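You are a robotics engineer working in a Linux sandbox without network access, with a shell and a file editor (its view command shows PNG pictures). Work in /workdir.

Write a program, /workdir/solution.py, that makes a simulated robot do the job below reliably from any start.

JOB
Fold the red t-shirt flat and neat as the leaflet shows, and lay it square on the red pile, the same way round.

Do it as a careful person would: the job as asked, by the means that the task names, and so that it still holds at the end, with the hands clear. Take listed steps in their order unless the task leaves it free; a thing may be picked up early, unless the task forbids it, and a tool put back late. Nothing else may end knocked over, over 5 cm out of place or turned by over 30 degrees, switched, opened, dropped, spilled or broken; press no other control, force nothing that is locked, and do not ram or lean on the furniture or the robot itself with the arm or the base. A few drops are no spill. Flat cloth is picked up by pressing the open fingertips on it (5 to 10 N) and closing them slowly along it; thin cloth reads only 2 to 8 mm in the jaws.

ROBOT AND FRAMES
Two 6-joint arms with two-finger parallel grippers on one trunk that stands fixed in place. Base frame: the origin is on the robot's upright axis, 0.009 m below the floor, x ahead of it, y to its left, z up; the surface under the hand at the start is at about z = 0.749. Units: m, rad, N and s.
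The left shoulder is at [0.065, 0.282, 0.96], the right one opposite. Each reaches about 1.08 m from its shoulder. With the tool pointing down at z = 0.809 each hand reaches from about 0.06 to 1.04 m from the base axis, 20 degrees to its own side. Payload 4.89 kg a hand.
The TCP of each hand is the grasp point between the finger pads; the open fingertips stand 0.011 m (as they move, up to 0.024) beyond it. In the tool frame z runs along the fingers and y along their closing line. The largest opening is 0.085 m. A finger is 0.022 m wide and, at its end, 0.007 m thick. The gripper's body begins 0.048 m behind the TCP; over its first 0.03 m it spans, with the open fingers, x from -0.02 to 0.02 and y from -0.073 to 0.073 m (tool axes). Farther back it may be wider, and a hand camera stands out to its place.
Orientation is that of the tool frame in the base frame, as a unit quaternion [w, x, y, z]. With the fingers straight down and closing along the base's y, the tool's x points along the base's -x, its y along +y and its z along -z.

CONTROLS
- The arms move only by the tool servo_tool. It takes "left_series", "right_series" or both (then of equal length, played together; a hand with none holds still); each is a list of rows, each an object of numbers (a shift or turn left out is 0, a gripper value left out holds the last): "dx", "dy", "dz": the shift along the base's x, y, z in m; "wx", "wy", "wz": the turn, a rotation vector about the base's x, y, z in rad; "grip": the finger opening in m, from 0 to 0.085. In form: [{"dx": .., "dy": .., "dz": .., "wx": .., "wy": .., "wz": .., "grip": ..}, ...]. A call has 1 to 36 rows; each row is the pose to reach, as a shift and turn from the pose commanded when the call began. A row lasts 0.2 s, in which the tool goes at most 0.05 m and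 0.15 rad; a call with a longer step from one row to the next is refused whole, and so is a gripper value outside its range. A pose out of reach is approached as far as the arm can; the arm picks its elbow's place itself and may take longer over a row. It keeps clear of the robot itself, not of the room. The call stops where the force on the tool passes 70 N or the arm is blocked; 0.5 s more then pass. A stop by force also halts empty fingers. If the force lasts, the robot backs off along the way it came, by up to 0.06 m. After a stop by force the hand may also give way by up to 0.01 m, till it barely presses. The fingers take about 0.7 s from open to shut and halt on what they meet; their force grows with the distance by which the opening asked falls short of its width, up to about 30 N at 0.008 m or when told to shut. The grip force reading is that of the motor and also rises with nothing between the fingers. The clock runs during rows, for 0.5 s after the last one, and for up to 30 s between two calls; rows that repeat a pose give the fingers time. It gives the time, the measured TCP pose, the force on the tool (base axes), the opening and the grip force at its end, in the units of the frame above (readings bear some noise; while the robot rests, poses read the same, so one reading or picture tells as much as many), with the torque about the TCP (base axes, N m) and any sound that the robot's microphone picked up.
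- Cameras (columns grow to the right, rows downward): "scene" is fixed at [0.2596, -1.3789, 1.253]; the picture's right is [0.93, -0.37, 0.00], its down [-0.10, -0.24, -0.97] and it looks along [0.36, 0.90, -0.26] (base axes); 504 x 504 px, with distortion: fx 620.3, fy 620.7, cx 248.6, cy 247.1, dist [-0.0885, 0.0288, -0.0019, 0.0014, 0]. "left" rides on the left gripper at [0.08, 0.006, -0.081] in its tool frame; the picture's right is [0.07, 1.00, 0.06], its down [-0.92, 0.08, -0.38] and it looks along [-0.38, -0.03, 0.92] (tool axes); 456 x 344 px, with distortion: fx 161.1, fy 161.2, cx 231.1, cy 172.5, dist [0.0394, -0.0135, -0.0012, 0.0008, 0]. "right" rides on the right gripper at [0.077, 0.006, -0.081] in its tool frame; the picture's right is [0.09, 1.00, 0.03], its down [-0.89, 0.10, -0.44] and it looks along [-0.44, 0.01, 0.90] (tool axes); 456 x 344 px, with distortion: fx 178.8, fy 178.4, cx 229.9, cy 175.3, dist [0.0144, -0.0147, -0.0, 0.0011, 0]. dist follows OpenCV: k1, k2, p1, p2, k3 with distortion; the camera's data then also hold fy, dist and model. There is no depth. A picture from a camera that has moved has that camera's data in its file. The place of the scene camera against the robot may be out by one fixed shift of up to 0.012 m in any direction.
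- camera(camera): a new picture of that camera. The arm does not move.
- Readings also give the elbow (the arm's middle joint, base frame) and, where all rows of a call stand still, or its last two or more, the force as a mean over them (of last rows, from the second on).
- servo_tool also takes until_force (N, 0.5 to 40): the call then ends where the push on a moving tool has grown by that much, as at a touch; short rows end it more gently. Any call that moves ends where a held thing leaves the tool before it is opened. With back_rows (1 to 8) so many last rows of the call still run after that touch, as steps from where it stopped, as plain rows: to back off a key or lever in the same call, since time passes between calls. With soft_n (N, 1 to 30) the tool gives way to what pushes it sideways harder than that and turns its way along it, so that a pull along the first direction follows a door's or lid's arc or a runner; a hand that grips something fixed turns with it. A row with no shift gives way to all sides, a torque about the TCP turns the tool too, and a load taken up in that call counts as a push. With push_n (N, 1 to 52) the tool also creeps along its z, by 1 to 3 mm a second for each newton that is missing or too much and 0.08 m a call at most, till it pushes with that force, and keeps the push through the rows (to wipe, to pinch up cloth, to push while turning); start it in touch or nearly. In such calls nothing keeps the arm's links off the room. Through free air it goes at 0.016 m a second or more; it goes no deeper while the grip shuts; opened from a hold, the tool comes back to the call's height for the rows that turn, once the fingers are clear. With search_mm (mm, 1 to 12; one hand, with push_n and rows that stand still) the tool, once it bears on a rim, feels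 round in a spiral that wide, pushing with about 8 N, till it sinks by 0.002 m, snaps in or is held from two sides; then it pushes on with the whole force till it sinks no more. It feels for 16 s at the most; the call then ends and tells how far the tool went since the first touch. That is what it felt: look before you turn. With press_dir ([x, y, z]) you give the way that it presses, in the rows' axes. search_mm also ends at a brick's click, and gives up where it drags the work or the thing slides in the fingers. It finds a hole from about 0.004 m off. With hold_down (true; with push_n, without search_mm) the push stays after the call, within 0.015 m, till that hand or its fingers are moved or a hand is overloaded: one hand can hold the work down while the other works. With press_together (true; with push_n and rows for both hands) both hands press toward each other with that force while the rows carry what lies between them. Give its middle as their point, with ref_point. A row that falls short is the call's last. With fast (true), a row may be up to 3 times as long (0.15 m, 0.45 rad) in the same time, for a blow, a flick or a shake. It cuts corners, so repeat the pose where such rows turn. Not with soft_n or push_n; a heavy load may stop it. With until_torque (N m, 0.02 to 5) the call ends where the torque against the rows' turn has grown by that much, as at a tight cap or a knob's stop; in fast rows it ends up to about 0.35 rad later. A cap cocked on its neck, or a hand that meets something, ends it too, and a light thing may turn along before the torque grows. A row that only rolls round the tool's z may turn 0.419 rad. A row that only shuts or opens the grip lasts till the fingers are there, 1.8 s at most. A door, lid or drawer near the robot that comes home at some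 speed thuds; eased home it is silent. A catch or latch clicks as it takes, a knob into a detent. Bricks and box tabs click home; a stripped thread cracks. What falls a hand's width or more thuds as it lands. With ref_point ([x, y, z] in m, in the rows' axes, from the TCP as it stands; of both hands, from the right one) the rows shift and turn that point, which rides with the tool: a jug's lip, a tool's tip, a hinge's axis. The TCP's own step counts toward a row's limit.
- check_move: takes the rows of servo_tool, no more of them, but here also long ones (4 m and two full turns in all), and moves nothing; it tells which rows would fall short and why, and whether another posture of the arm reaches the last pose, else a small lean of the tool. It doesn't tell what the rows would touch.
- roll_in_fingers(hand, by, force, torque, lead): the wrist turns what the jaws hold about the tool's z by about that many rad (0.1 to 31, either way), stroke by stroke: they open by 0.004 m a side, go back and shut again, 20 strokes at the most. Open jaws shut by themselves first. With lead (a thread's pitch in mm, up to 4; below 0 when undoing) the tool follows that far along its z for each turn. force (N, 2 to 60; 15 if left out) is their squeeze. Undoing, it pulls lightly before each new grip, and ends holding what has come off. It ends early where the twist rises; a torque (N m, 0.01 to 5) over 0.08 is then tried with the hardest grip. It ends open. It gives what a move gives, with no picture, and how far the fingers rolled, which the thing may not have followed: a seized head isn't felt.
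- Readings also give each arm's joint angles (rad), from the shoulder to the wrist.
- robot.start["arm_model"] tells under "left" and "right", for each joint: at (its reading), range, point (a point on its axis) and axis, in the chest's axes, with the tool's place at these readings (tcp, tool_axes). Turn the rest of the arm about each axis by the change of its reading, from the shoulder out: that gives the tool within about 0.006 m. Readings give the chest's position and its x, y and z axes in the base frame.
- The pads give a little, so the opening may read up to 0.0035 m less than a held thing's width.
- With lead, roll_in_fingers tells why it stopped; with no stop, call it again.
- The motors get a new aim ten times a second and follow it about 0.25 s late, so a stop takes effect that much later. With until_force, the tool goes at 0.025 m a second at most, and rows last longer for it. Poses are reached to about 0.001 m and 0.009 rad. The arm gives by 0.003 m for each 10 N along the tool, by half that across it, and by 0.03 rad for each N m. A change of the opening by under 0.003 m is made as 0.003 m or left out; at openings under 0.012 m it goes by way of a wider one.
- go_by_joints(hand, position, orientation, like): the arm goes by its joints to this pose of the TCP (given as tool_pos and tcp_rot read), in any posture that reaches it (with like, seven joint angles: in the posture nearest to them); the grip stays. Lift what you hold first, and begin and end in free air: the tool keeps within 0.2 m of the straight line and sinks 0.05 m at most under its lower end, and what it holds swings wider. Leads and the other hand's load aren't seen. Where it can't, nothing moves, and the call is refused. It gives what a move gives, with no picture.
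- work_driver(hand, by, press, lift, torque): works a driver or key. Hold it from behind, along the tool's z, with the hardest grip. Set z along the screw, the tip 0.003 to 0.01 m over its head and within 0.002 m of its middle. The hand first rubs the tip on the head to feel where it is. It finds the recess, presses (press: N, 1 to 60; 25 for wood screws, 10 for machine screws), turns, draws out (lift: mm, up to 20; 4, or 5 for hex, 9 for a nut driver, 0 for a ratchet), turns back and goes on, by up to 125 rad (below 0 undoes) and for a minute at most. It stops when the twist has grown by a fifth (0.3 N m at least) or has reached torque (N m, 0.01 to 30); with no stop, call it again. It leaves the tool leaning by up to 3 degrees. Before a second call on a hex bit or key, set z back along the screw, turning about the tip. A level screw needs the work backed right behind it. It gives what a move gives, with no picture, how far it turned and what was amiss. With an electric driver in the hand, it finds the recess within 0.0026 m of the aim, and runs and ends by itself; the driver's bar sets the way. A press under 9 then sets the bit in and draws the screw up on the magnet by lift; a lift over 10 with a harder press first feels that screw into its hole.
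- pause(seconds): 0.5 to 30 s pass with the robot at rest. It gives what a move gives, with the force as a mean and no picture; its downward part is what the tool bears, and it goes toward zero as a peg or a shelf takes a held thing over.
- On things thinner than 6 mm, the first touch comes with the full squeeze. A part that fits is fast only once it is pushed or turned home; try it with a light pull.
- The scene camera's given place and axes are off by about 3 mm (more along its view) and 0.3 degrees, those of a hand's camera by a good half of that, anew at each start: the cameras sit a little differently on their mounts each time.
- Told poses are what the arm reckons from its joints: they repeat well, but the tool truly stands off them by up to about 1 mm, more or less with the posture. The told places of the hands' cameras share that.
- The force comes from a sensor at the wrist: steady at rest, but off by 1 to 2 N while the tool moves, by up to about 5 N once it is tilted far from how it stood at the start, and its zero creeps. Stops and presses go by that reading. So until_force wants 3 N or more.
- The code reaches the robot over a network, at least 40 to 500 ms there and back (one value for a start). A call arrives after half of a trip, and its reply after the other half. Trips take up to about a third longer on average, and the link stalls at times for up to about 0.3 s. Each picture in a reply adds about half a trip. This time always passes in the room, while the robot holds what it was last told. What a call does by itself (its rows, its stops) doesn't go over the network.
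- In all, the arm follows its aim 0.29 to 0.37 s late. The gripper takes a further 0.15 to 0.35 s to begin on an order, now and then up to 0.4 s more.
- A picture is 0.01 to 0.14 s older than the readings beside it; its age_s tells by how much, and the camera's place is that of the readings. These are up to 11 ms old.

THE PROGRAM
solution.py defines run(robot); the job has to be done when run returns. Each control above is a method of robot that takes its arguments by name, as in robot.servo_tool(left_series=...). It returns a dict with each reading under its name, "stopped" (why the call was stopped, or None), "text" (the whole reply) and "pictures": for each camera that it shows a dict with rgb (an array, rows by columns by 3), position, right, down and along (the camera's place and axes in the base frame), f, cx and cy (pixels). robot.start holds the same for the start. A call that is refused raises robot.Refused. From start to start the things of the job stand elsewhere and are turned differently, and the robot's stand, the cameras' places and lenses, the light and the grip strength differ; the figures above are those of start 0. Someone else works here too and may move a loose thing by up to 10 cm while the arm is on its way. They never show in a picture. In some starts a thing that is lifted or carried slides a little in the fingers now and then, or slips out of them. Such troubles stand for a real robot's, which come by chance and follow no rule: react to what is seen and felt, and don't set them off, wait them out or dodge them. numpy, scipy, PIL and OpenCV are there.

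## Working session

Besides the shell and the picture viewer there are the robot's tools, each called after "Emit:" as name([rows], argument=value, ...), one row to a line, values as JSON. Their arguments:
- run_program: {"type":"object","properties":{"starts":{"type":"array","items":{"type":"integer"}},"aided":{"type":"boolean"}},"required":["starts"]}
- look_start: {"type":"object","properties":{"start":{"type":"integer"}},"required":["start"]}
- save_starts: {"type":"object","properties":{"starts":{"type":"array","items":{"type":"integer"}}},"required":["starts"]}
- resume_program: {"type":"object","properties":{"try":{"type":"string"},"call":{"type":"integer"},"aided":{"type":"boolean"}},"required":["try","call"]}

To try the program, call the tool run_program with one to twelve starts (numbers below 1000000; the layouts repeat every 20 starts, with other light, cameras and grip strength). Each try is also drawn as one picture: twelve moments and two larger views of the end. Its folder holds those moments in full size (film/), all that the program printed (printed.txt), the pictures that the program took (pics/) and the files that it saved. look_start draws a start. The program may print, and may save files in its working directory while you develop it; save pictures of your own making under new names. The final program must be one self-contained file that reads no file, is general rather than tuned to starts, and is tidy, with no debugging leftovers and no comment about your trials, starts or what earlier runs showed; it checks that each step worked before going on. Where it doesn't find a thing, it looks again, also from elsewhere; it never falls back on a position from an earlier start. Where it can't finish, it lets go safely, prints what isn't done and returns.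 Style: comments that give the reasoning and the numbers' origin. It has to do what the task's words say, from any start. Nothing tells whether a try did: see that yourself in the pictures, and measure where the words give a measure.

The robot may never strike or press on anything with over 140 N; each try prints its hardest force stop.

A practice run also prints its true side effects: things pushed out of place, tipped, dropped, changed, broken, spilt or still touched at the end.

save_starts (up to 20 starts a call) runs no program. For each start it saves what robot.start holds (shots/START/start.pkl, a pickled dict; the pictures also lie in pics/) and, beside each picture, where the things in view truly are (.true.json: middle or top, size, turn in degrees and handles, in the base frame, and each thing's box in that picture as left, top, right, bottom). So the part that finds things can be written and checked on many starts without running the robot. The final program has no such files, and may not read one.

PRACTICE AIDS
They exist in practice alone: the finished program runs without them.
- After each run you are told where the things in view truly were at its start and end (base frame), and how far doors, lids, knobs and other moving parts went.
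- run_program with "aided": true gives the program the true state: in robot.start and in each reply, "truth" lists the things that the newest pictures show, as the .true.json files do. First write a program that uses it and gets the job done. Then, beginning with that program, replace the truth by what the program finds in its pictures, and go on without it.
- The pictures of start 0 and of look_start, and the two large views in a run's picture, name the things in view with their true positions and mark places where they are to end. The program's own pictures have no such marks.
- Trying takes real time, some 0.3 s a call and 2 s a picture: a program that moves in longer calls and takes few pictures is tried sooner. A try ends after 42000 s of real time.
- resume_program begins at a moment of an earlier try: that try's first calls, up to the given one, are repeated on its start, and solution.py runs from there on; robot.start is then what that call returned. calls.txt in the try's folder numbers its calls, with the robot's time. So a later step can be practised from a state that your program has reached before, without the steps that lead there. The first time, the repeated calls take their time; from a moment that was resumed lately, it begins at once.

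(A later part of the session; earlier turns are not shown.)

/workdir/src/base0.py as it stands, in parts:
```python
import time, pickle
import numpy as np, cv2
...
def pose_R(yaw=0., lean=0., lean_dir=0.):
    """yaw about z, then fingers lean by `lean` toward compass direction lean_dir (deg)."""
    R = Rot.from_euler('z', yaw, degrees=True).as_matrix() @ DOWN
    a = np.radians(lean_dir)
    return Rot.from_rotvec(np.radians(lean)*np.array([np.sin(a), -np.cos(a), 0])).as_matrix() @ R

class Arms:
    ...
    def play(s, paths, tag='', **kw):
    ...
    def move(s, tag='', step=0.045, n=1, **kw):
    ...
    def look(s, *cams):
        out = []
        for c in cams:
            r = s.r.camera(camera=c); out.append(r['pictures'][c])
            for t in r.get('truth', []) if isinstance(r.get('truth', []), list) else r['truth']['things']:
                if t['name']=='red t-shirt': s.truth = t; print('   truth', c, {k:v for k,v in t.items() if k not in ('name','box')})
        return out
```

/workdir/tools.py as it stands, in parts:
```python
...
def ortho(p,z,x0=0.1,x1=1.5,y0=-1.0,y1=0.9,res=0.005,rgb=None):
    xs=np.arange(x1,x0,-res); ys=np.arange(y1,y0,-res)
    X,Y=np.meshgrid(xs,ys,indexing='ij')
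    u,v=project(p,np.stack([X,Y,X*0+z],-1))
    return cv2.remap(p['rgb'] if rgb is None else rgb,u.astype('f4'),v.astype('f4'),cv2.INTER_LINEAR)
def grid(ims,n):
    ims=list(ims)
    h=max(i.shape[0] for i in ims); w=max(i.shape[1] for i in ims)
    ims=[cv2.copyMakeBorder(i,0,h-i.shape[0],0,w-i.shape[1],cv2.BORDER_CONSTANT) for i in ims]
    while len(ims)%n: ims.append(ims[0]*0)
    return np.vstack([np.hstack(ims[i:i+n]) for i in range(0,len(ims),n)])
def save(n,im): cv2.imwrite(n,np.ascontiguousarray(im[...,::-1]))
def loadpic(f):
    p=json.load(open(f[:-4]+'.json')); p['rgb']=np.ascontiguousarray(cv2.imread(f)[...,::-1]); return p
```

```bash
cd /workdir && python3 -c "
import json,os,numpy as np
S=sorted(map(int,os.listdir('shots')))
for l in range(20):
  o=[]
  for i in S:
    if i%20==l:
      T=json.load(open(f'shots/{i}/pics/000_scene.true.json'))['things'];t=[t for t in T if t['name']=='red t-shirt']
      if not t: o.append(f'{i}:?'); continue
      t=t[0];d=np.subtract(t['own_corners'][3],t['own_corners'][2])
      o.append(f\"{i}:({t['centre'][0]:.2f},{t['centre'][1]:.2f},{np.degrees(np.arctan2(d[1],d[0]))-90:.0f},{np.hypot(*d[:2]):.2f})\")
  print(*o)
"
```

```text
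0:(0.69,0.06,0,0.18) 200:(0.69,0.06,0,0.18) 220:(0.59,0.10,0,0.18) 240:(0.69,0.06,0,0.18)
1:(0.69,-0.06,13,0.18) 201:(0.96,0.01,-167,0.18) 221:(0.69,-0.06,13,0.18) 241:(0.96,0.01,-167,0.18)
2:(0.56,0.05,22,0.18) 22:(0.61,0.15,22,0.18) 42:(0.56,0.05,22,0.18) 62:(0.56,0.05,22,0.18) 82:(0.56,0.05,22,0.18) 102:(0.56,0.05,22,0.18) 202:(0.61,0.15,22,0.18) 222:(0.56,0.05,22,0.18) 242:(0.56,0.05,22,0.18)
3:(0.66,0.01,3,0.18) 203:(0.66,0.01,3,0.18) 223:(0.81,-0.04,3,0.18) 243:(0.51,-0.04,4,0.18) 500003:(0.66,0.01,3,0.18)
4:(0.58,-0.03,13,0.18) 204:(0.58,-0.03,13,0.18) 224:(0.58,-0.03,13,0.18) 244:(0.58,-0.03,13,0.18)
5:(0.68,0.02,13,0.18) 205:(0.68,0.02,13,0.18) 225:(0.68,0.02,13,0.18) 245:(0.68,0.02,13,0.18)
6:(0.75,0.10,-12,0.18) 206:(0.69,-0.04,-12,0.18) 226:(0.75,0.10,-12,0.18) 246:(0.69,-0.04,-12,0.18)
7:(0.85,-0.21,-37,0.18) 27:(0.85,-0.21,-37,0.18) 207:(0.92,-0.14,-37,0.18) 227:(0.91,-0.07,-37,0.18) 247:(1.04,0.09,-37,0.18)
8:(0.62,0.07,36,0.18) 208:(0.62,0.07,36,0.18) 228:(0.62,0.07,36,0.18) 248:(0.62,0.07,36,0.18)
9:(0.68,-0.09,-6,0.18) 209:(0.68,-0.09,-6,0.18) 229:(0.68,-0.09,-6,0.18) 249:(0.68,-0.09,-6,0.18)
10:(0.59,0.12,15,0.18) 210:(0.59,0.12,15,0.18) 230:(0.59,0.12,15,0.18) 250:(0.59,0.12,15,0.18)
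11:(0.73,-0.04,3,0.18) 211:(0.63,-0.04,3,0.18) 231:(0.63,-0.04,3,0.18) 251:(0.63,-0.04,3,0.18)
12:(0.64,-0.07,15,0.18) 212:(0.64,-0.07,15,0.18) 232:(0.64,-0.07,15,0.18) 252:(0.64,-0.07,15,0.18)
13:(0.69,0.02,-5,0.18) 213:(0.69,0.02,-5,0.18) 233:(0.69,0.02,-5,0.18) 253:(0.69,0.02,-5,0.18)
14:(0.69,0.03,38,0.18) 214:(0.69,0.03,38,0.18) 234:(0.69,0.03,38,0.18) 254:(0.69,0.03,38,0.18)
15:(0.64,0.01,19,0.18) 215:(0.64,0.01,19,0.18) 235:(0.64,0.01,19,0.18) 255:(0.64,0.01,19,0.18)
16:(0.64,-0.02,20,0.18) 216:(0.64,-0.02,20,0.18) 236:(0.64,-0.02,20,0.18) 256:(0.64,-0.02,20,0.18)
17:(0.59,0.01,6,0.18) 217:(0.54,-0.04,6,0.18) 237:(0.54,-0.04,6,0.18) 257:(0.59,0.01,6,0.18)
18:(0.91,-0.07,-36,0.18) 38:(0.92,-0.06,9,0.18) 218:(0.62,-0.05,9,0.18) 238:(0.92,-0.06,9,0.18) 258:(0.92,-0.06,9,0.18)
19:(0.98,0.03,-14,0.18) 39:(0.67,-0.04,-14,0.18) 219:(0.98,0.03,-14,0.18) 239:(0.67,-0.04,-14,0.18) 259:(0.67,-0.04,-14,0.18) 1019:(0.67,-0.04,-14,0.18)
```

```bash
cd /workdir && python3 - <<'E'
s=open('src/base0.py').read()
s=s.replace("import time, pickle","import time, pickle, builtins\n_LOG=open('log.txt','w')\ndef print(*a, flush=False):\n    builtins.print(*a, file=_LOG, flush=True)")
s=s.replace("{k:v for k,v in t.items() if k not in ('name','box')}","t['own_corners'], t['neck'], t['top_z'], t['lies_open']")
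open('src/base0.py','w').write(s)
E
cat > src/e3.py <<'E'
def ext(w): return 0.024-(0.057-np.sqrt(0.057**2-(w/2-0.0063)**2))
def unit(v): v=np.asarray(v,float); return v/np.linalg.norm(v)
def yaw_for(close_dir, near=0):
    y=np.degrees(np.arctan2(close_dir[1],close_dir[0]))-90
    return (y-near+90)%180-90+near
class X(Arms):
    def path(s, tag, legs, **kw):
        """legs: list of (dict hand->(p,R,grip), step, nmin)"""
        hands=sorted({h for l in legs for h in l[0]})
        cur={h:(s.p[h],s.R[h]) for h in hands}; out={h:[] for h in hands}
        for goals,step,n in legs:
            G={}
            for h in hands:
                p,R,g=(list(goals.get(h,()))+[None]*3)[:3]
                p=cur[h][0] if p is None else np.array(p,float); R=cur[h][1] if R is None else R
                w=Rot.from_matrix(R@cur[h][1].T).as_rotvec()
                n=max(n,int(np.ceil(np.linalg.norm(p-cur[h][0])/step)),int(np.ceil(np.linalg.norm(w)/(0.4 if kw.get('fast') else 0.14))))
                G[h]=p,R,w,g
            for h,(p,R,w,g) in G.items():
                out[h]+=[(cur[h][0]+(p-cur[h][0])*k/n,Rot.from_rotvec(w*k/n).as_matrix()@cur[h][1],g) for k in range(1,n+1)]
                cur[h]=p,R
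        return s.play(out,tag,**kw)
    def pinch(s, spec, w=0.04, push=True):
        z=s.zt
        s.path('above',[({h:([*p[:2],max(z+0.1,s.p[h][2]-0.1)],R,w) for h,(p,R) in spec.items()},0.12,2),({h:([*p[:2],z+0.05],R,w) for h,(p,R) in spec.items()},0.1,2),({h:([*p[:2],z+ext(w)+(0.003 if push else 0.0)],) for h,(p,R) in spec.items()},0.015,2)],fast=True)
        legs=[({h:(None,None,g) for h in spec},1,1) for g in (w*.66,w*.33,0)]
        if push: s.path('pinch',[({h:() for h in spec},1,2)]+legs,push_n=7)
        else: s.path('pinch',legs[-1:])
    def tr(s,*cams):
        s.look(*cams); return np.array(s.truth['own_corners']),np.array(s.truth['centre'])
    def stretch(s,x,z,yc,d0,d1):
        R=s.R
        for d in np.arange(d0,d1,0.025):
            s.move('stretch',left=([x,yc+d/2,z],),right=([x,yc-d/2,z],))
            f=(s.last['right_ft_force'][1]-s.last['left_ft_force'][1])/2
            if d==d0: f0=f
            if f-f0>1.5: break
        return d
def run(robot):
    import os
    A=X(robot); print(os.getcwd())
    key=round(float(robot.start['pictures']['scene']['position'][0]),2)
    V={0.13:0,0.01:1,0.11:2,-0.08:3,0.23:4}.get(key,5); builtins.print('variant',V)
    C,c=A.tr('left'); z0=C[0][2]
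    A.move('pre',left=([0.5,0.35,z0+0.04],pose_R(),0.04))
    A.move('touch',left=([0.5,0.35,z0],),step=0.002,until_force=4)
    A.zt=zt=A.last['left_tool_pos'][2]-ext(0.04); print('zt',zt,'truth',z0)
    A.move('up',left=([0.5,0.35,z0+0.2],))
    def grasp_at(p,toward,inset,radial,near=0):
        d=unit((toward-p)[:2]); q=p[:2]+inset*d
        return q,pose_R(yaw_for(d if radial else [-d[1],d[0]],near))
    yc=0.12
    def lay(d,x0,x1,H,yaw={'left':0,'right':0},fling=False):
        P=lambda x,z,l:{h:([x,yc+sg*d/2,z],pose_R(yaw[h],l,0)) for h,sg in (('left',1),('right',-1))}
        if fling: A.path('fling',[(P(0.40,zt+H,20),0.06,1),(P(x0,zt+H,35),0.14,1),(P(x0-0.2,zt+H-0.3,15),0.13,1),(P(x1+0.05,zt+0.07,0),0.08,1),(P(x1,zt+0.035,0),0.03,1)],fast=True)
        else: A.path('lay',[(P(x0,zt+H,35 if x0>.6 else 10),0.045,1),(P(x1-0.05*np.sign(x1-x0),zt+0.10,0 if x1<.6 else 20),0.045,1),(P(x1,zt+0.035,0 if x1<.6 else 20),0.03,1)])
        A.move('open',left=(None,None,0.04),right=(None,None,0.04))
        A.path('up',[({h:(A.p[h]+[0,0,0.1],) for h in A.p},0.05,1),({'left':([0.55,yc+0.15,zt+0.35],pose_R(),.085),'right':([0.55,yc-0.2,zt+0.35],pose_R(),.085)},0.12,1)],fast=True)
        return A.tr('left','right','scene')
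    if V in (0,1,5):
        radial=V==0; push=V!=5
        A.pinch({'left':grasp_at(C[3],c,0.012 if radial else 0.022,radial)},push=push)
        A.path('lift',[({'left':(A.p['left']+[0,0,0.05],)},0.03,1),({'left':([0.55,0.0,zt+0.72],pose_R(0,40,-40))},0.09,1),({},1,3)],fast=True)
        A.tr('scene','left')
        A.path('rope',[({'left':([0.55,0.45,zt+0.33],pose_R()),'right':([0.5,-0.08,zt+0.2],pose_R())},0.07,1)],fast=True)
        C,c=A.tr('right','scene'); k=np.argmin(C[:,1]); print('far corner',k)
        A.pinch({'right':grasp_at(C[k],c,0.012 if radial else 0.022,radial,45)},push=push)
        ya=0 if radial else 80
        A.path('lift2',[({'right':(A.p['right']+[0,0,0.05],)},0.03,1),({'left':([0.65,yc+0.26,zt+0.45],pose_R(-ya,15,0)),'right':([0.65,yc-0.26,zt+0.45],pose_R(ya,15,0))},0.09,1)],fast=True)
        d=A.stretch(0.65,zt+0.45,yc,0.53,0.75); A.tr('scene','left','right')
        lay(d-0.01,0.72,0.36,0.43,{'left':-ya,'right':ya})
    else:
        radial=V==3; push=V!=4
        A.pinch({'left':grasp_at(C[3],c,0.012 if radial else 0.022,radial)},push=push)
        A.path('drag',[({'left':(A.p['left']+[0,0,0.04],)},0.03,1),({'left':([0.52,0.42,zt+0.12],),'right':([0.5,-0.1,zt+0.2],pose_R())},0.06,1)],fast=True)
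        C,c=A.tr('right','scene')
        A.pinch({'right':grasp_at(C[2],c,0.008 if radial else 0.015,radial,45)},push=push)
        ya=0 if radial else 80
        A.path('lift2',[({'right':(A.p['right']+[0,-0.04,0.03],)},0.03,1),({'left':([0.55,yc+0.21,zt+0.55],pose_R(-ya,20,0)),'right':([0.55,yc-0.21,zt+0.55],pose_R(ya,20,0))},0.09,1)],fast=True)
        d=A.stretch(0.55,zt+0.55,yc,0.44,0.7); A.tr('scene','left','right')
        lay(d-0.015,0.78,0.33,0.54,{'left':-ya,'right':ya},fling=V==4)
E
cat src/base0.py src/e3.py > solution.py; python3 - <<'E'
import pickle,os,numpy as np
os.makedirs('/tmp/m',exist_ok=True)
src=open('/workdir/solution.py').read()
import json
for st in (2,42,62,82,102,222):
    s=pickle.load(open(f'/workdir/shots/{st}/start.pkl','rb')); s['truth']=json.load(open(f'/workdir/shots/{st}/pics/000_scene.true.json'))['things']
    class R:
        start=s; T=0
        def camera(self,camera): return s
        def servo_tool(self,**k):
            for h in ('left','right'):
                rows=k.get(h+'_series')
                if rows:
                    a=np.array([[0]*6]+[[r[q] for q in ('dx','dy','dz','wx','wy','wz')] for r in rows]); d=np.diff(a,axis=0); m=3 if k.get('fast') else 1
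                    assert np.linalg.norm(d[:,:3],axis=1).max()<=.05*m
                    s[h+'_tool_pos']=list(np.add(s[h+'_tool_pos'],a[-1,:3])); n=len(rows)
            R.T+=n*.2+.8
            return s
    os.chdir('/tmp/m'); g={}; exec(src,g); g['run'](R()); print(R.T)
E
```

```text
variant 0
41.2
variant 1
41.800000000000004
variant 2
41.800000000000004
variant 3
41.0
variant 4
38.6
variant 5
40.2
```

Emit:
run_program(starts=[2,42,62,82,102,222], aided=true)

```text
start 2: the program ran to its end; ended at 53 s after 33 calls; force stops 0; side effects: none; picture: runs/008_start2/film.png
truly, at the start (base frame, m): red t-shirt middle [0.557, 0.053, 0.762], its own corners (two of the hem, then the upper outer ends) [[0.477, 0.062, 0.733], [0.55, 0.023, 0.736], [0.557, -0.034, 0.733], [0.489, 0.133, 0.733]], the middle of its top edge [0.658, 0.042, 0.741], 18% lying open; shirt leaflet middle [0.795, -0.409, 0.864], turned -91.0 degrees
truly, at the end (base frame, m): red t-shirt middle [0.642, -0.22, 0.763], its own corners (two of the hem, then the upper outer ends) [[0.587, -0.326, 0.734], [0.482, -0.269, 0.733], [0.71, -0.245, 0.752], [0.795, -0.146, 0.735]], the middle of its top edge [0.648, -0.196, 0.733], 26% lying open
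variant 0

start 42: the program ran to its end; ended at 66 s after 33 calls; force stops 0; side effects: cs shirt on the floor; picture: runs/008_start42/film.png
truly, at the start (base frame, m): red t-shirt middle [0.557, 0.053, 0.774], its own corners (two of the hem, then the upper outer ends) [[0.477, 0.062, 0.745], [0.55, 0.023, 0.748], [0.557, -0.034, 0.745], [0.489, 0.133, 0.745]], the middle of its top edge [0.658, 0.042, 0.753], 18% lying open; shirt leaflet middle [0.795, -0.409, 0.877], turned -91.0 degrees; folded red t-shirt middle [0.499, -0.547, 0.796], turned -99.0 degrees; folded red t-shirt middle [0.501, -0.56, 0.775], turned -98.0 degrees; folded red t-shirt middle [0.507, -0.556, 0.754], turned -100.0 degrees
truly, at the end (base frame, m): red t-shirt middle [0.566, 0.539, 0.022], its own corners (two of the hem, then the upper outer ends) [[0.515, 0.644, 0.008], [0.714, 0.655, 0.011], [0.684, 0.54, 0.022], [0.489, 0.565, 0.057]], the middle of its top edge [0.506, 0.431, 0.006], 31% lying open; shirt leaflet middle [0.795, -0.409, 0.877], turned -91.0 degrees; folded red t-shirt middle [0.499, -0.547, 0.796], turned -99.0 degrees; folded red t-shirt middle [0.501, -0.56, 0.775], turned -98.0 degrees; folded red t-shirt middle [0.507, -0.556, 0.754], turned -100.0 degrees
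variant 1

start 62: the program ran to its end; ended at 49 s after 23 calls; force stops 0; side effects: none; picture: runs/008_start62/film.png
truly, at the start (base frame, m): red t-shirt middle [0.557, 0.053, 0.767], its own corners (two of the hem, then the upper outer ends) [[0.477, 0.062, 0.738], [0.55, 0.023, 0.741], [0.557, -0.034, 0.738], [0.489, 0.133, 0.738]], the middle of its top edge [0.658, 0.042, 0.746], 18% lying open; shirt leaflet middle [0.795, -0.409, 0.869], turned -91.0 degrees; folded red t-shirt middle [0.499, -0.547, 0.789], turned -99.0 degrees; folded red t-shirt middle [0.501, -0.56, 0.768], turned -98.0 degrees; folded red t-shirt middle [0.507, -0.556, 0.747], turned -100.0 degrees
truly, at the end (base frame, m): red t-shirt middle [0.406, 0.164, 0.744], its own corners (two of the hem, then the upper outer ends) [[0.599, 0.335, 0.743], [0.587, 0.0, 0.738], [0.33, -0.093, 0.743], [0.386, 0.406, 0.738]], the middle of its top edge [0.434, 0.133, 0.743], 64% lying open
variant 2

start 82: the program ran to its end; ended at 43 s after 23 calls; force stops 0; side effects: none; picture: runs/008_start82/film.png
truly, at the start (base frame, m): red t-shirt middle [0.557, 0.053, 0.768], its own corners (two of the hem, then the upper outer ends) [[0.477, 0.062, 0.74], [0.55, 0.023, 0.742], [0.557, -0.034, 0.739], [0.489, 0.133, 0.739]], the middle of its top edge [0.658, 0.042, 0.748], 18% lying open; shirt leaflet middle [0.795, -0.409, 0.871], turned -91.0 degrees; folded red t-shirt middle [0.499, -0.547, 0.79], turned -99.0 degrees; folded red t-shirt middle [0.501, -0.56, 0.769], turned -98.0 degrees; folded red t-shirt middle [0.507, -0.556, 0.748], turned -100.0 degrees
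truly, at the end (base frame, m): red t-shirt middle [0.409, 0.146, 0.746], its own corners (two of the hem, then the upper outer ends) [[0.59, 0.327, 0.74], [0.604, -0.015, 0.743], [0.336, -0.105, 0.742], [0.352, 0.368, 0.739]], the middle of its top edge [0.448, 0.121, 0.744], 61% lying open
variant 3

start 102: the program ran to its end; ended at 60 s after 32 calls; force stops 0; side effects: none; picture: runs/008_start102/film.png
truly, at the start (base frame, m): red t-shirt middle [0.557, 0.053, 0.77], its own corners (two of the hem, then the upper outer ends) [[0.477, 0.062, 0.742], [0.55, 0.023, 0.744], [0.557, -0.034, 0.741], [0.489, 0.133, 0.741]], the middle of its top edge [0.658, 0.042, 0.749], 18% lying open; shirt leaflet middle [0.795, -0.409, 0.873], turned -91.0 degrees; folded red t-shirt middle [0.499, -0.547, 0.792], turned -99.0 degrees; folded red t-shirt middle [0.501, -0.56, 0.771], turned -98.0 degrees
truly, at the end (base frame, m): red t-shirt middle [0.68, -0.185, 0.762], its own corners (two of the hem, then the upper outer ends) [[0.739, -0.129, 0.742], [0.683, -0.177, 0.749], [0.497, -0.249, 0.766], [0.696, -0.132, 0.741]], the middle of its top edge [0.667, -0.189, 0.753], 24% lying open
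variant 4

start 222: the program ran to its end; ended at 49 s after 33 calls; force stops 0; side effects: cs shirt on the floor; picture: runs/008_start222/film.png
truly, at the start (base frame, m): red t-shirt middle [0.557, 0.053, 0.761], its own corners (two of the hem, then the upper outer ends) [[0.477, 0.062, 0.733], [0.55, 0.023, 0.736], [0.557, -0.034, 0.733], [0.489, 0.133, 0.733]], the middle of its top edge [0.658, 0.042, 0.741], 18% lying open; shirt leaflet middle [0.795, -0.409, 0.864], turned -91.0 degrees; folded red t-shirt middle [0.499, -0.547, 0.783], turned -99.0 degrees; folded red t-shirt middle [0.501, -0.56, 0.762], turned -98.0 degrees; folded red t-shirt middle [0.507, -0.556, 0.742], turned -100.0 degrees
truly, at the end (base frame, m): red t-shirt middle [0.579, 0.539, 0.01], its own corners (two of the hem, then the upper outer ends) [[0.503, 0.644, 0.022], [0.718, 0.57, -0.004], [0.619, 0.621, 0.022], [0.394, 0.526, -0.004]], the middle of its top edge [0.542, 0.456, -0.003], 30% lying open
variant 5
```

```bash
cd /workdir; cat > sheet.py <<'E'
import sys,glob
from tools import *
ims=[]
for d in sys.argv[2:]:
    for f in sorted(glob.glob(d)):
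        if '/000_' in f: continue
        im=cv2.imread(f)[...,::-1].copy()
        if 'left' in f or 'right' in f: im=im[::-1,::-1].copy()
        else: im=cv2.resize(im,None,fx=344/im.shape[0],fy=344/im.shape[0],interpolation=cv2.INTER_AREA)
        cv2.putText(im,f.split('start')[-1].replace('pics/','').replace('film/','')[:-4],(3,14),0,.5,(255,255,0),1); ims.append(im)
save('v/a.png',grid(ims,int(sys.argv[1])))
E
python3 sheet.py 4 'runs/008_start62/pics/*.png' 'runs/008_start82/pics/0[2-9]*.png'; cut -c1-220 runs/008_start62/log.txt; for i in 2 42 102 222; do echo; grep -E "pinch|lift|rope|drag|zt" runs/008_start$i/log.txt | cut -c1-170; done
```

```text
/workdir/runs/008_start62
   truth left [[0.477, 0.062, 0.738], [0.55, 0.023, 0.741], [0.557, -0.034, 0.738], [0.489, 0.133, 0.738]] [0.658, 0.042, 0.746] 0.825 0.18
[   5.1 t=2.8] pre l:[0.4989, 0.3503, 0.7785] F[0.1, -0.1, 0.2] w0.04 g0.1 r:[0.5798, -0.3328, 1.0388] F[0.2, -0.4, 0.3] w0.0852 g0.2 None
[   7.3 t=5.9] touch l:[0.4997, 0.35, 0.7595] F[0.2, 0.1, 1.0] w0.04 g0.1 r:[0.5799, -0.3327, 1.0387] F[0.3, 0.0, 0.0] w0.0852 g0.0 stopped in row 12 (left hand): the force on the tool changed by as much as was asked; th
    time: 5.9 | left_tool_pos: [0.4997, 0.35, 0.7595] | left_tcp_rot: [0.0, 0.0, 1.0, 0.0] | left_ft_force: [0.2, 0.1, 1.0] | left_torque: [-0.03, -0.01, -0.01] | left_width: 0.04 | left_finger_force: 0.1 | left_joint an
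zt 0.737170893735756 truth 0.738
[   9.0 t=7.5] up l:[0.5002, 0.3503, 0.9379] F[0.0, 0.4, -0.6] w0.04 g0.1 r:[0.5799, -0.3326, 1.0387] F[0.0, 0.0, -0.2] w0.0852 g0.1 None
[  62.6 t=9.7] above l:[0.5041, 0.1165, 0.7665] F[-0.4, 1.4, 11.1] w0.0408 g1.6 r:[0.5798, -0.3328, 1.0389] F[0.1, -0.2, -0.3] w0.0852 g0.2 None
[ 435.4 t=17.1] pinch l:[0.5035, 0.1162, 0.7688] F[0.9, 0.3, 7.1] w0.0048 g9.1 r:[0.5797, -0.3329, 1.039] F[-0.5, -0.5, -0.3] w0.0852 g0.0 None
    time: 17.1 | left_tool_pos: [0.5035, 0.1162, 0.7688] | left_tcp_rot: [0.004, 0.419, 0.908, 0.0] | left_ft_force: [0.9, 0.3, 7.1] | left_mean force: [0.77, 0.65, 7.56] | left_torque: [-0.04, -0.07, 0.02] | left_width:
[ 529.6 t=20.4] drag l:[0.5206, 0.4198, 0.8547] F[0.4, -0.1, -0.7] w0.0044 g7.2 r:[0.5008, -0.1005, 0.9363] F[-0.1, -0.1, -0.2] w0.0852 g0.1 None
   truth right [[0.454, 0.389, 0.738], [0.508, 0.325, 0.741], [0.514, 0.256, 0.738], [0.476, 0.465, 0.772]] [0.63, 0.304, 0.745] 0.856 0.17
   truth scene [[0.454, 0.389, 0.738], [0.508, 0.325, 0.741], [0.514, 0.256, 0.738], [0.476, 0.464, 0.772]] [0.63, 0.304, 0.745] 0.856 0.17
[ 668.3 t=23.2] above l:[0.5204, 0.4196, 0.8546] F[0.2, 0.0, -0.3] w0.0044 g7.3 r:[0.518, 0.2697, 0.7629] F[-0.8, -0.3, 3.5] w0.04 g0.3 None
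[1078.2 t=31.0] pinch l:[0.5203, 0.4198, 0.8547] F[0.2, -0.1, -0.5] w0.0044 g7.8 r:[0.5188, 0.27, 0.7639] F[0.2, 0.9, 6.3] w0.004 g8.8 None
    time: 31.0 | left_tool_pos: [0.5203, 0.4198, 0.8547] | left_tcp_rot: [0.001, 0.419, 0.908, 0.0] | left_ft_force: [0.2, -0.1, -0.5] | left_mean force: [0.31, 0.02, -0.41] | left_torque: [0.01, 0.04, 0.0] | left_width:
[1177.7 t=34.5] lift2 l:[0.5492, 0.3312, 1.2874] F[0.6, -0.7, 0.2] w0.0036 g5.0 r:[0.55, -0.0889, 1.284] F[0.8, 0.0, -0.8] w0.0032 g6.7 None
[1234.8 t=36.4] stretch l:[0.5493, 0.3408, 1.2876] F[0.3, -1.2, -0.5] w0.0036 g5.0 r:[0.5492, -0.0994, 1.2834] F[0.1, 1.2, -0.8] w0.0032 g6.9 None
[1273.0 t=37.5] stretch l:[0.5493, 0.3522, 1.2873] F[0.6, -3.9, 0.0] w0.0036 g5.1 r:[0.5485, -0.1113, 1.2839] F[0.0, 3.2, -0.8] w0.0032 g6.8 None
   truth scene [[0.544, 0.334, 0.972], [0.538, -0.001, 0.963], [0.553, -0.128, 1.264], [0.54, 0.4, 1.2]] [0.555, 0.129, 1.153] 1.28 0.13
   truth left [[0.545, 0.334, 0.972], [0.539, -0.001, 0.963], [0.553, -0.128, 1.264], [0.54, 0.4, 1.2]] [0.556, 0.129, 1.153] 1.28 0.13
   truth right [[0.545, 0.333, 0.972], [0.538, -0.001, 0.963], [0.553, -0.128, 1.264], [0.541, 0.4, 1.2]] [0.556, 0.129, 1.153] 1.28 0.13
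[1455.1 t=43.6] lay l:[0.3295, 0.3456, 0.7729] F[0.7, -1.4, 0.9] w0.0036 g4.0 r:[0.3291, -0.1045, 0.7691] F[-0.1, 1.7, -0.3] w0.0032 g7.3 None
[1472.0 t=45.2] open l:[0.3294, 0.3456, 0.7729] F[0.4, 0.2, 0.4] w0.0408 g0.2 r:[0.3291, -0.1045, 0.7692] F[-0.4, 0.3, 0.0] w0.0404 g0.2 None
[1479.0 t=47.8] up l:[0.5491, 0.2712, 1.0875] F[0.1, -0.2, -0.3] w0.0852 g0.0 r:[0.5488, -0.0797, 1.0843] F[0.1, -0.2, -0.2] w0.0852 g0.1 None
   truth left [[0.599, 0.335, 0.743], [0.587, 0.0, 0.738], [0.33, -0.093, 0.743], [0.386, 0.406, 0.738]] [0.434, 0.133, 0.743] 0.769 0.64
   truth right [[0.599, 0.335, 0.743], [0.587, 0.0, 0.738], [0.33, -0.093, 0.743], [0.386, 0.406, 0.738]] [0.434, 0.133, 0.743] 0.769 0.64
   truth scene [[0.599, 0.335, 0.743], [0.587, 0.0, 0.738], [0.33, -0.093, 0.743], [0.386, 0.406, 0.738]] [0.434, 0.133, 0.743] 0.769 0.64

zt 0.731970893735756 truth 0.733
[ 301.4 t=14.0] pinch l:[0.4964, 0.1241, 0.7632] F[-0.3, 0.8, 4.7] w0.0045 g20.4 r:[0.5253, -0.1957, 1.0799] F[0.1, 0.0, 0.2] w0.0852 g0.1 None
[ 431.3 t=17.4] lift l:[0.5499, 0.0003, 1.4504] F[0.0, 1.6, 0.0] w0.0039 g20.9 r:[0.5253, -0.1955, 1.0799] F[0.8, 0.3, -0.1] w0.0852 g0.0 None
[ 506.0 t=20.8] rope l:[0.5495, 0.4506, 1.06] F[0.5, -0.5, -0.2] w0.0036 g20.3 r:[0.4999, -0.079, 0.9317] F[-0.3, 0.0, 0.1] w0.0852 g0.1 None
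[ 922.8 t=31.0] pinch l:[0.5499, 0.4503, 1.0603] F[0.4, 0.2, -0.8] w0.0036 g20.4 r:[0.472, 0.3131, 0.7616] F[0.5, 1.2, 7.4] w0.0069 g9.1 None
[1039.5 t=33.7] lift2 l:[0.651, 0.3723, 1.1822] F[1.3, -20.6, -0.6] w0.0045 g20.4 r:[0.6483, -0.1355, 1.1809] F[-0.4, 19.8, -1.0] w0.0045 g20.8 None

zt 0.743770893735756 truth 0.745
[ 478.0 t=19.1] pinch l:[0.5036, 0.1164, 0.7756] F[0.3, 0.5, 7.2] w0.0059 g8.3 r:[0.6346, -0.3575, 1.0556] F[0.1, 0.5, 0.2] w0.0853 g0.0 None
[ 611.2 t=22.8] lift l:[0.5493, 0.0008, 1.4624] F[-0.9, 2.5, -0.4] w0.004 g30.4 r:[0.6347, -0.3578, 1.0555] F[-0.2, 0.1, -0.4] w0.0853 g0.0 None
[ 800.8 t=27.4] rope l:[0.5486, 0.4507, 1.0715] F[-0.2, -1.0, -0.2] w0.004 g30.7 r:[0.4995, -0.08, 0.9441] F[-0.1, 0.2, -0.2] w0.0853 g0.0 None
[1061.7 t=34.6] pinch l:[0.5492, 0.4505, 1.0715] F[0.3, -0.4, -0.4] w0.004 g31.2 r:[0.575, 0.3367, 0.8526] F[0.3, 0.5, 0.2] w0.0 g24.5 None
[1115.9 t=36.2] lift2 l:[0.5492, 0.4505, 1.0715] F[0.8, -0.2, -0.9] w0.004 g31.0 r:[0.5737, 0.3352, 0.8769] F[-0.6, -0.2, 0.1] w0.0 g24.7 None

zt 0.740470893735756 truth 0.742
[ 468.1 t=17.4] pinch l:[0.5061, 0.1162, 0.7712] F[2.3, 1.4, 19.3] w0.0071 g10.5 r:[0.5366, -0.2577, 1.107] F[-0.3, 0.2, -0.1] w0.0853 g0.1 None
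[ 583.5 t=21.0] drag l:[0.5171, 0.4203, 0.8517] F[0.4, 0.2, -0.3] w0.0061 g5.5 r:[0.5, -0.101, 0.9406] F[0.3, -0.5, 0.0] w0.0853 g0.1 None
[1023.1 t=30.6] pinch l:[0.5171, 0.4196, 0.8518] F[0.3, -0.2, -0.8] w0.0061 g5.0 r:[0.5301, 0.2694, 0.7674] F[1.0, -0.4, 10.2] w0.0051 g8.3 None
[1120.8 t=33.4] lift2 l:[0.5469, 0.3386, 1.2461] F[0.2, 0.0, -0.7] w0.0 g26.1 r:[0.5481, -0.0583, 1.2391] F[0.3, -0.3, -0.3] w0.0044 g6.5 stopped in row 9 (left hand): th

zt 0.731670893735756 truth 0.733
[ 408.1 t=15.3] pinch l:[0.5053, 0.1158, 0.7621] F[1.0, 2.2, 21.0] w0.006 g14.7 r:[0.664, -0.2839, 1.0191] F[-0.2, 0.4, 0.3] w0.0852 g0.1 None
[ 514.1 t=18.7] lift l:[0.5475, 0.0006, 1.4436] F[0.7, 3.4, 1.7] w0.004 g27.8 r:[0.6644, -0.284, 1.0188] F[0.3, 0.0, -0.2] w0.0852 g0.0 None
[ 634.4 t=21.7] rope l:[0.5497, 0.4495, 1.0614] F[0.2, -0.5, -0.3] w0.004 g28.0 r:[0.499, -0.0794, 0.9314] F[0.3, 0.0, -0.1] w0.0852 g0.0 None
[ 778.6 t=25.9] pinch l:[0.5503, 0.45, 1.0616] F[0.7, -0.1, -0.3] w0.004 g28.2 r:[0.5679, 0.3448, 0.8426] F[0.2, 0.0, 0.0] w0.0 g21.3 None
[ 822.3 t=27.1] lift2 l:[0.5503, 0.4501, 1.0616] F[0.6, -0.2, -0.4] w0.004 g27.7 r:[0.5667, 0.3427, 0.8674] F[0.3, 0.4, -0.5] w0.0 g21.2 None
```

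View /workdir/v/a.png

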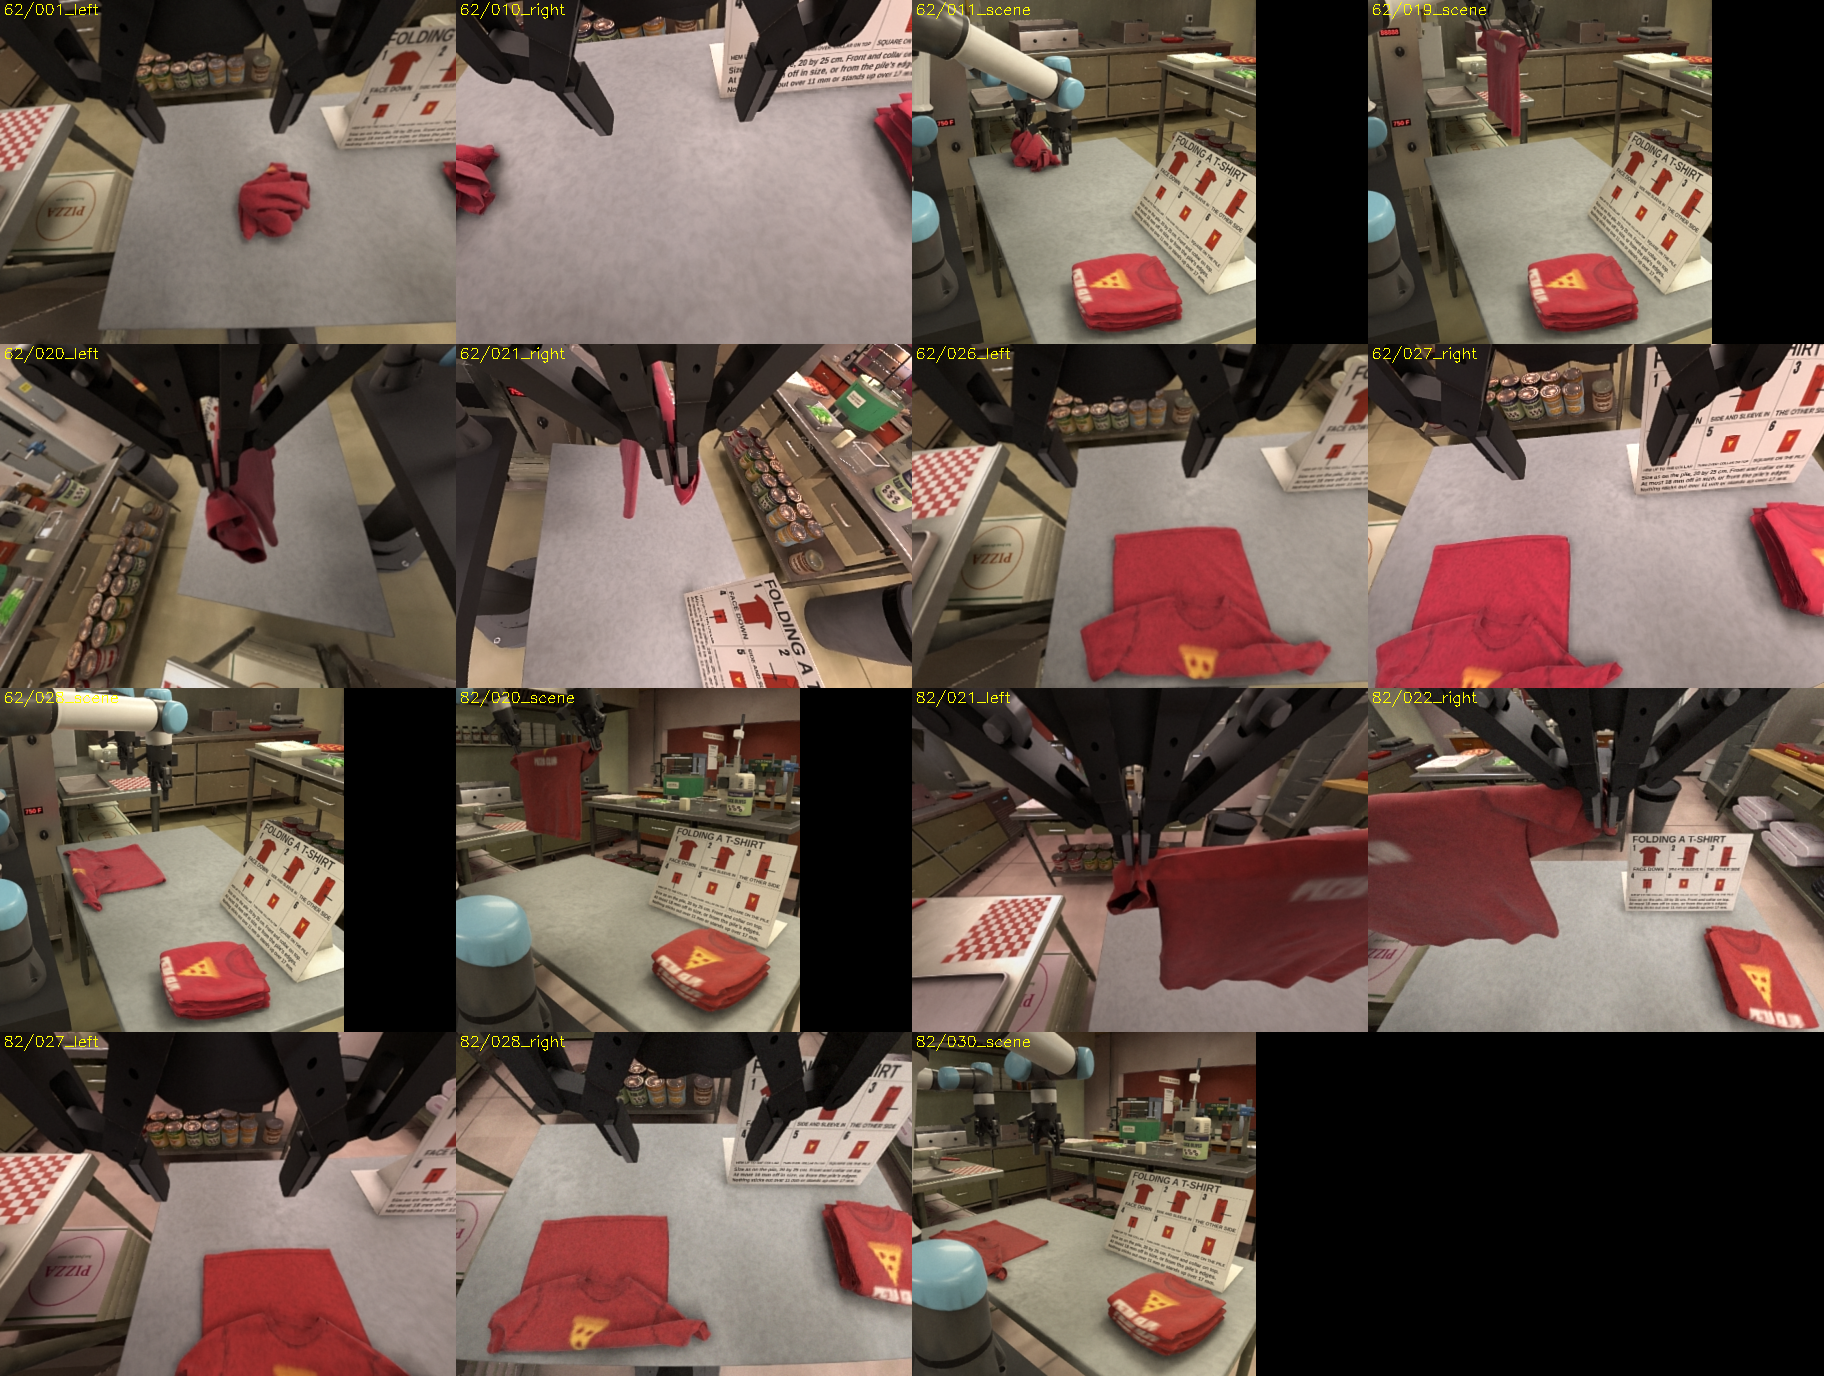

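```bash
cd /workdir; grep -h -A1 -E "lift |rope" runs/008_start{2,42,222}/log.txt | grep truth | cut -c1-200; grep -h -E "SHORT|stopped" runs/008_start{42,222}/log.txt | cut -c1-20,150-420 | head -5;  grep -h stopped runs/008_start102/log.txt | cut -c150-420; grep -E "pinch|above|stretch" runs/008_start82/log.txt | cut -c1-170; python3 - <<'E'
from tools import *
import glob
ims=[]
for s in (2,42,222):
    fs=sorted(glob.glob(f'runs/008_start{s}/pics/*scene.png'))[1:3]
    for f in fs: ims.append(cv2.resize(loadpic(f)['rgb'][:330,40:290],None,fx=1.25,fy=1.25))
a=grid(ims,6)
o=[ortho(loadpic(f),z,0.25,0.7,-0.2,0.5,0.00075) for f,z in (('runs/008_start62/pics/026_left.png',.741),('runs/008_start82/pics/028_right.png',.742))]
save('v/a.png',grid([a,np.hstack(o)],1))
E
```

```text
   truth scene [[0.609, 0.062, 1.146], [0.504, -0.043, 0.96], [0.551, 0.027, 0.977], [0.549, -0.005, 1.382]] [0.614, 0.013, 1.196] 1.444 0.11
   truth right [[0.573, 0.481, 0.747], [0.464, 0.303, 0.733], [0.525, 0.32, 0.733], [0.529, 0.453, 0.991]] [0.579, 0.407, 0.79] 1.045 0.17
   truth scene [[0.634, -0.077, 1.294], [0.654, 0.03, 1.263], [0.565, 0.036, 1.137], [0.509, -0.027, 1.37]] [0.623, -0.026, 1.216] 1.474 0.11
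   truth right [[0.604, 0.401, 0.863], [0.625, 0.49, 0.846], [0.539, 0.513, 0.735], [0.484, 0.453, 0.985]] [0.577, 0.447, 0.807] 1.072 0.12
   truth right [[0.585, 0.39, 0.847], [0.611, 0.487, 0.819], [0.536, 0.508, 0.724], [0.501, 0.476, 0.975]] [0.568, 0.43, 0.793] 1.056 0.11
[   6.3 t=6.6] touchow 12 (left hand): the force on the tool changed by as much as was asked; the commanded pose now lies on the row's line, as far along as the tool got
   SHORT time: 31.7 torque: [0.02, 0.05, -0.02] | left_width: 0.004 | left_finger_force: 31.5 | left_joint angles: [-0.344, -0.03, 0.0, 1.78, 1.742, 1.562, -0.346] | left_elbow: [0.05, 0.4091, 1.3849] | right_tool_pos: [0.5746, 0.3366, 0.8588] | right_tcp_rot: [-0.001, 0.81, -0.5
   SHORT time: 36.2 torque: [-0.01, 0.11, -0.02] | left_width: 0.004 | left_finger_force: 31.0 | left_joint angles: [-0.344, -0.03, 0.0, 1.782, 1.742, 1.562, -0.346] | left_elbow: [0.05, 0.4091, 1.3849] | right_tool_pos: [0.5737, 0.3352, 0.8769] | right_tcp_rot: [-0.004, 0.809, -
[1672.9 t=59.7] lay w 19 (left hand): the arm was blocked; the commanded pose is now the measured one
[1726.3 t=63.2] up lw 3 (left hand): the arm was blocked; the commanded pose is now the measured one
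ow 13 (left hand): the force on the tool changed by as much as was asked; the commanded pose now lies on the row's line, as far along as the tool got
row 9 (left hand): the held thing left the tool; the commanded pose is now the measured one
 13 (left hand): the arm was blocked; the commanded pose is now the measured one
[ 113.3 t=11.3] above l:[0.4978, 0.123, 0.7672] F[0.5, -1.2, 10.2] w0.0409 g2.6 r:[0.5903, -0.2905, 1.0683] F[-0.1, 0.3, 0.4] w0.0851 g0.0 None
[ 301.5 t=14.8] pinch l:[0.4968, 0.1243, 0.7695] F[-1.2, 1.0, 6.1] w0.0036 g21.4 r:[0.5903, -0.2905, 1.0683] F[-0.3, 0.7, 0.3] w0.0851 g0.1 None
[ 497.0 t=20.8] above l:[0.5193, 0.4196, 0.8559] F[-0.2, -0.6, -0.5] w0.0036 g21.5 r:[0.5093, 0.2302, 0.7663] F[-1.2, 0.9, 6.8] w0.0409 g0.3 None
[ 665.6 t=24.3] pinch l:[0.5192, 0.4198, 0.8559] F[-0.1, -0.4, -0.6] w0.0036 g21.9 r:[0.5094, 0.23, 0.7679] F[-0.5, 1.1, 6.9] w0.0031 g21.6 None
[ 850.0 t=28.5] stretch l:[0.55, 0.3399, 1.2878] F[-0.1, -1.1, -0.9] w0.0036 g22.1 r:[0.5503, -0.0996, 1.2844] F[-1.9, 3.0, -1.0] w0.0031 g21.7 None
[ 905.1 t=29.7] stretch l:[0.5501, 0.3517, 1.2877] F[0.1, -3.5, -0.6] w0.0036 g21.5 r:[0.5492, -0.1113, 1.2839] F[-1.8, 5.2, -1.0] w0.0036 g22.2 None
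```

View /workdir/v/a.png

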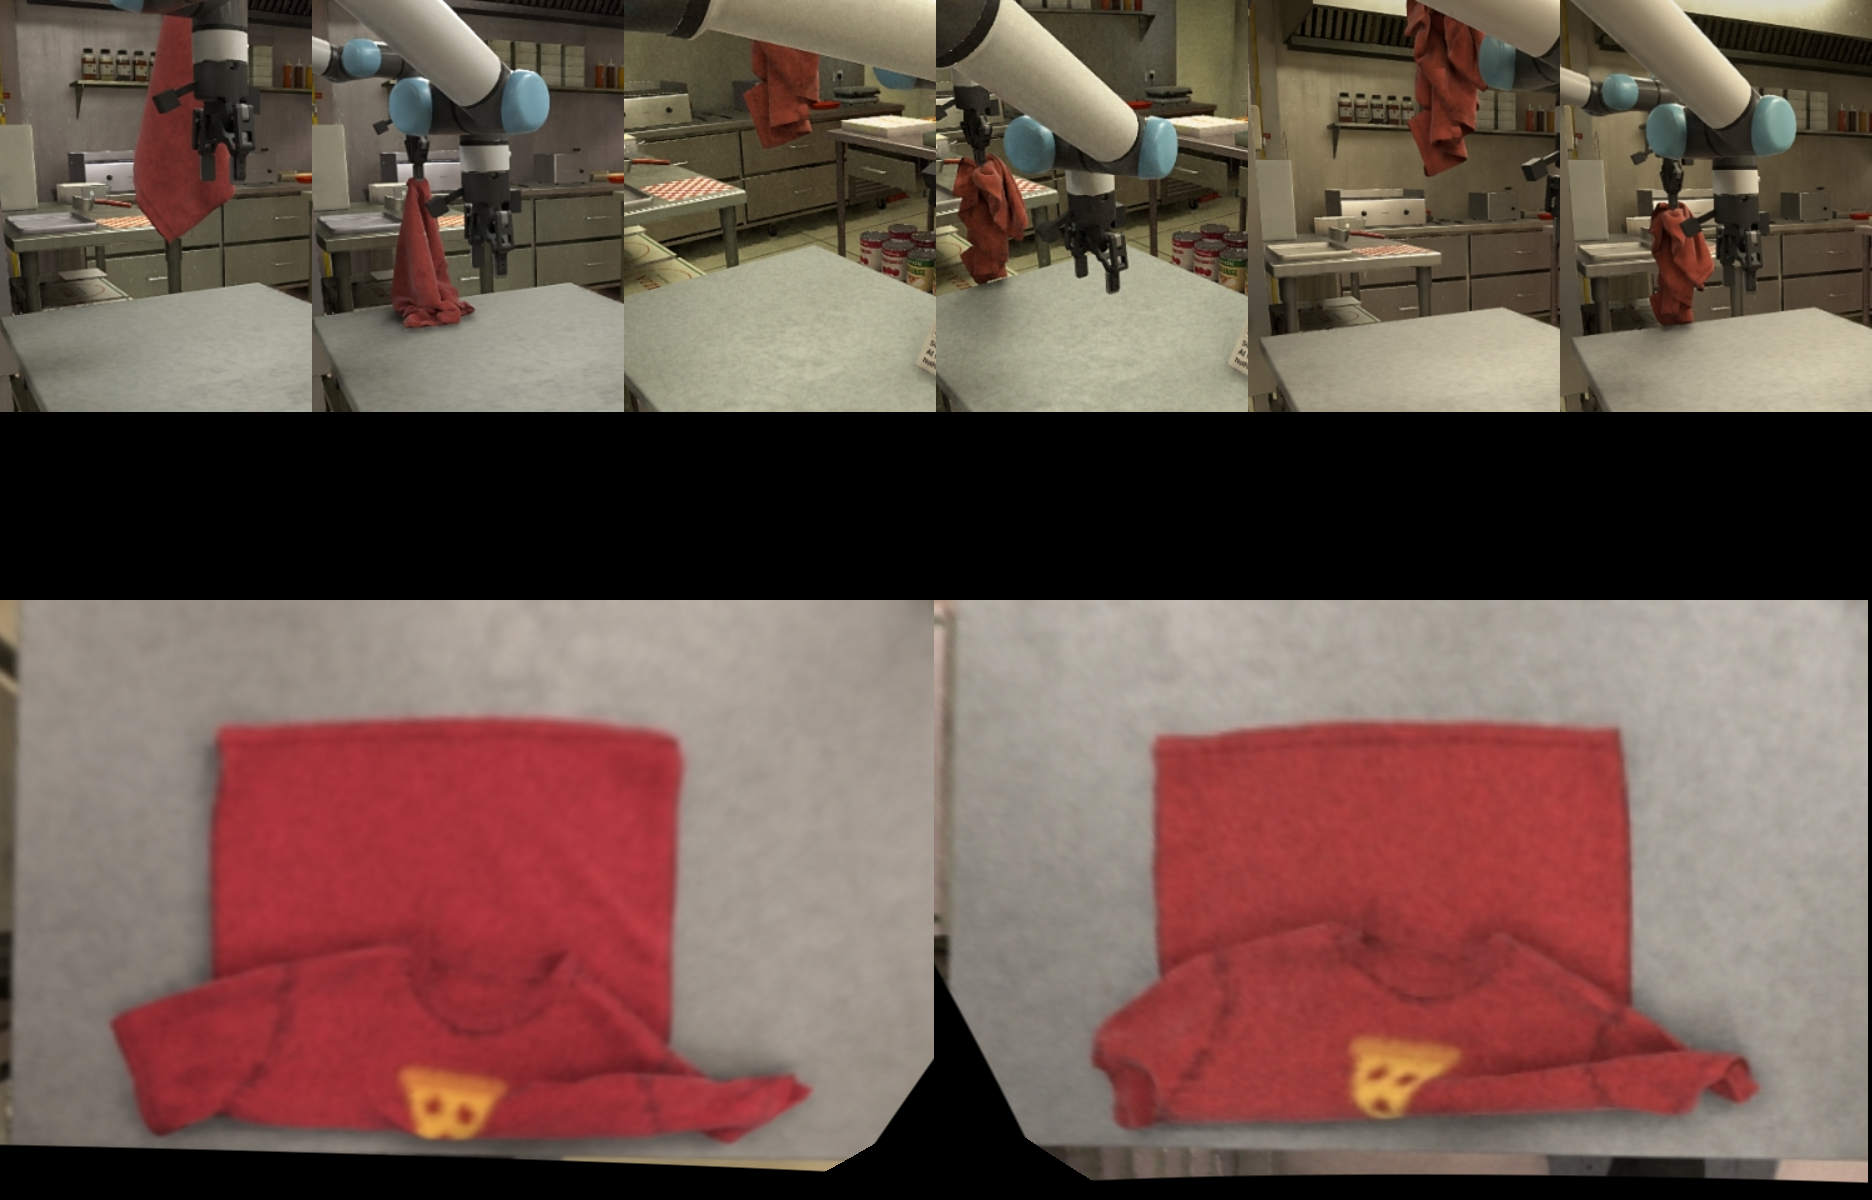

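```bash
cd /workdir; cat > src/e4.py <<'E'
def run(robot):
    import os
    builtins.print('WALL', time.time(), os.getcwd(), list(robot.start.keys())[-4:], list(robot.start['pictures']))
    A=Arms(robot)
    A.move('a',left=([0.62,0.05,1.0],pose_R(0,15,180)),right=([0.55,-0.55,1.02],pose_R(0,15,180))); A.look('left','right')
    A.move('a',left=([0.62,0.05,0.87],pose_R(0,10,180))); A.look('left')
    A.move('a',left=([0.57,-0.05,0.86],pose_R(0,0,180))); A.look('left')
    builtins.print('WALL', time.time())
E
cat src/base0.py src/e4.py > solution.py
```

```text
(no output)
```

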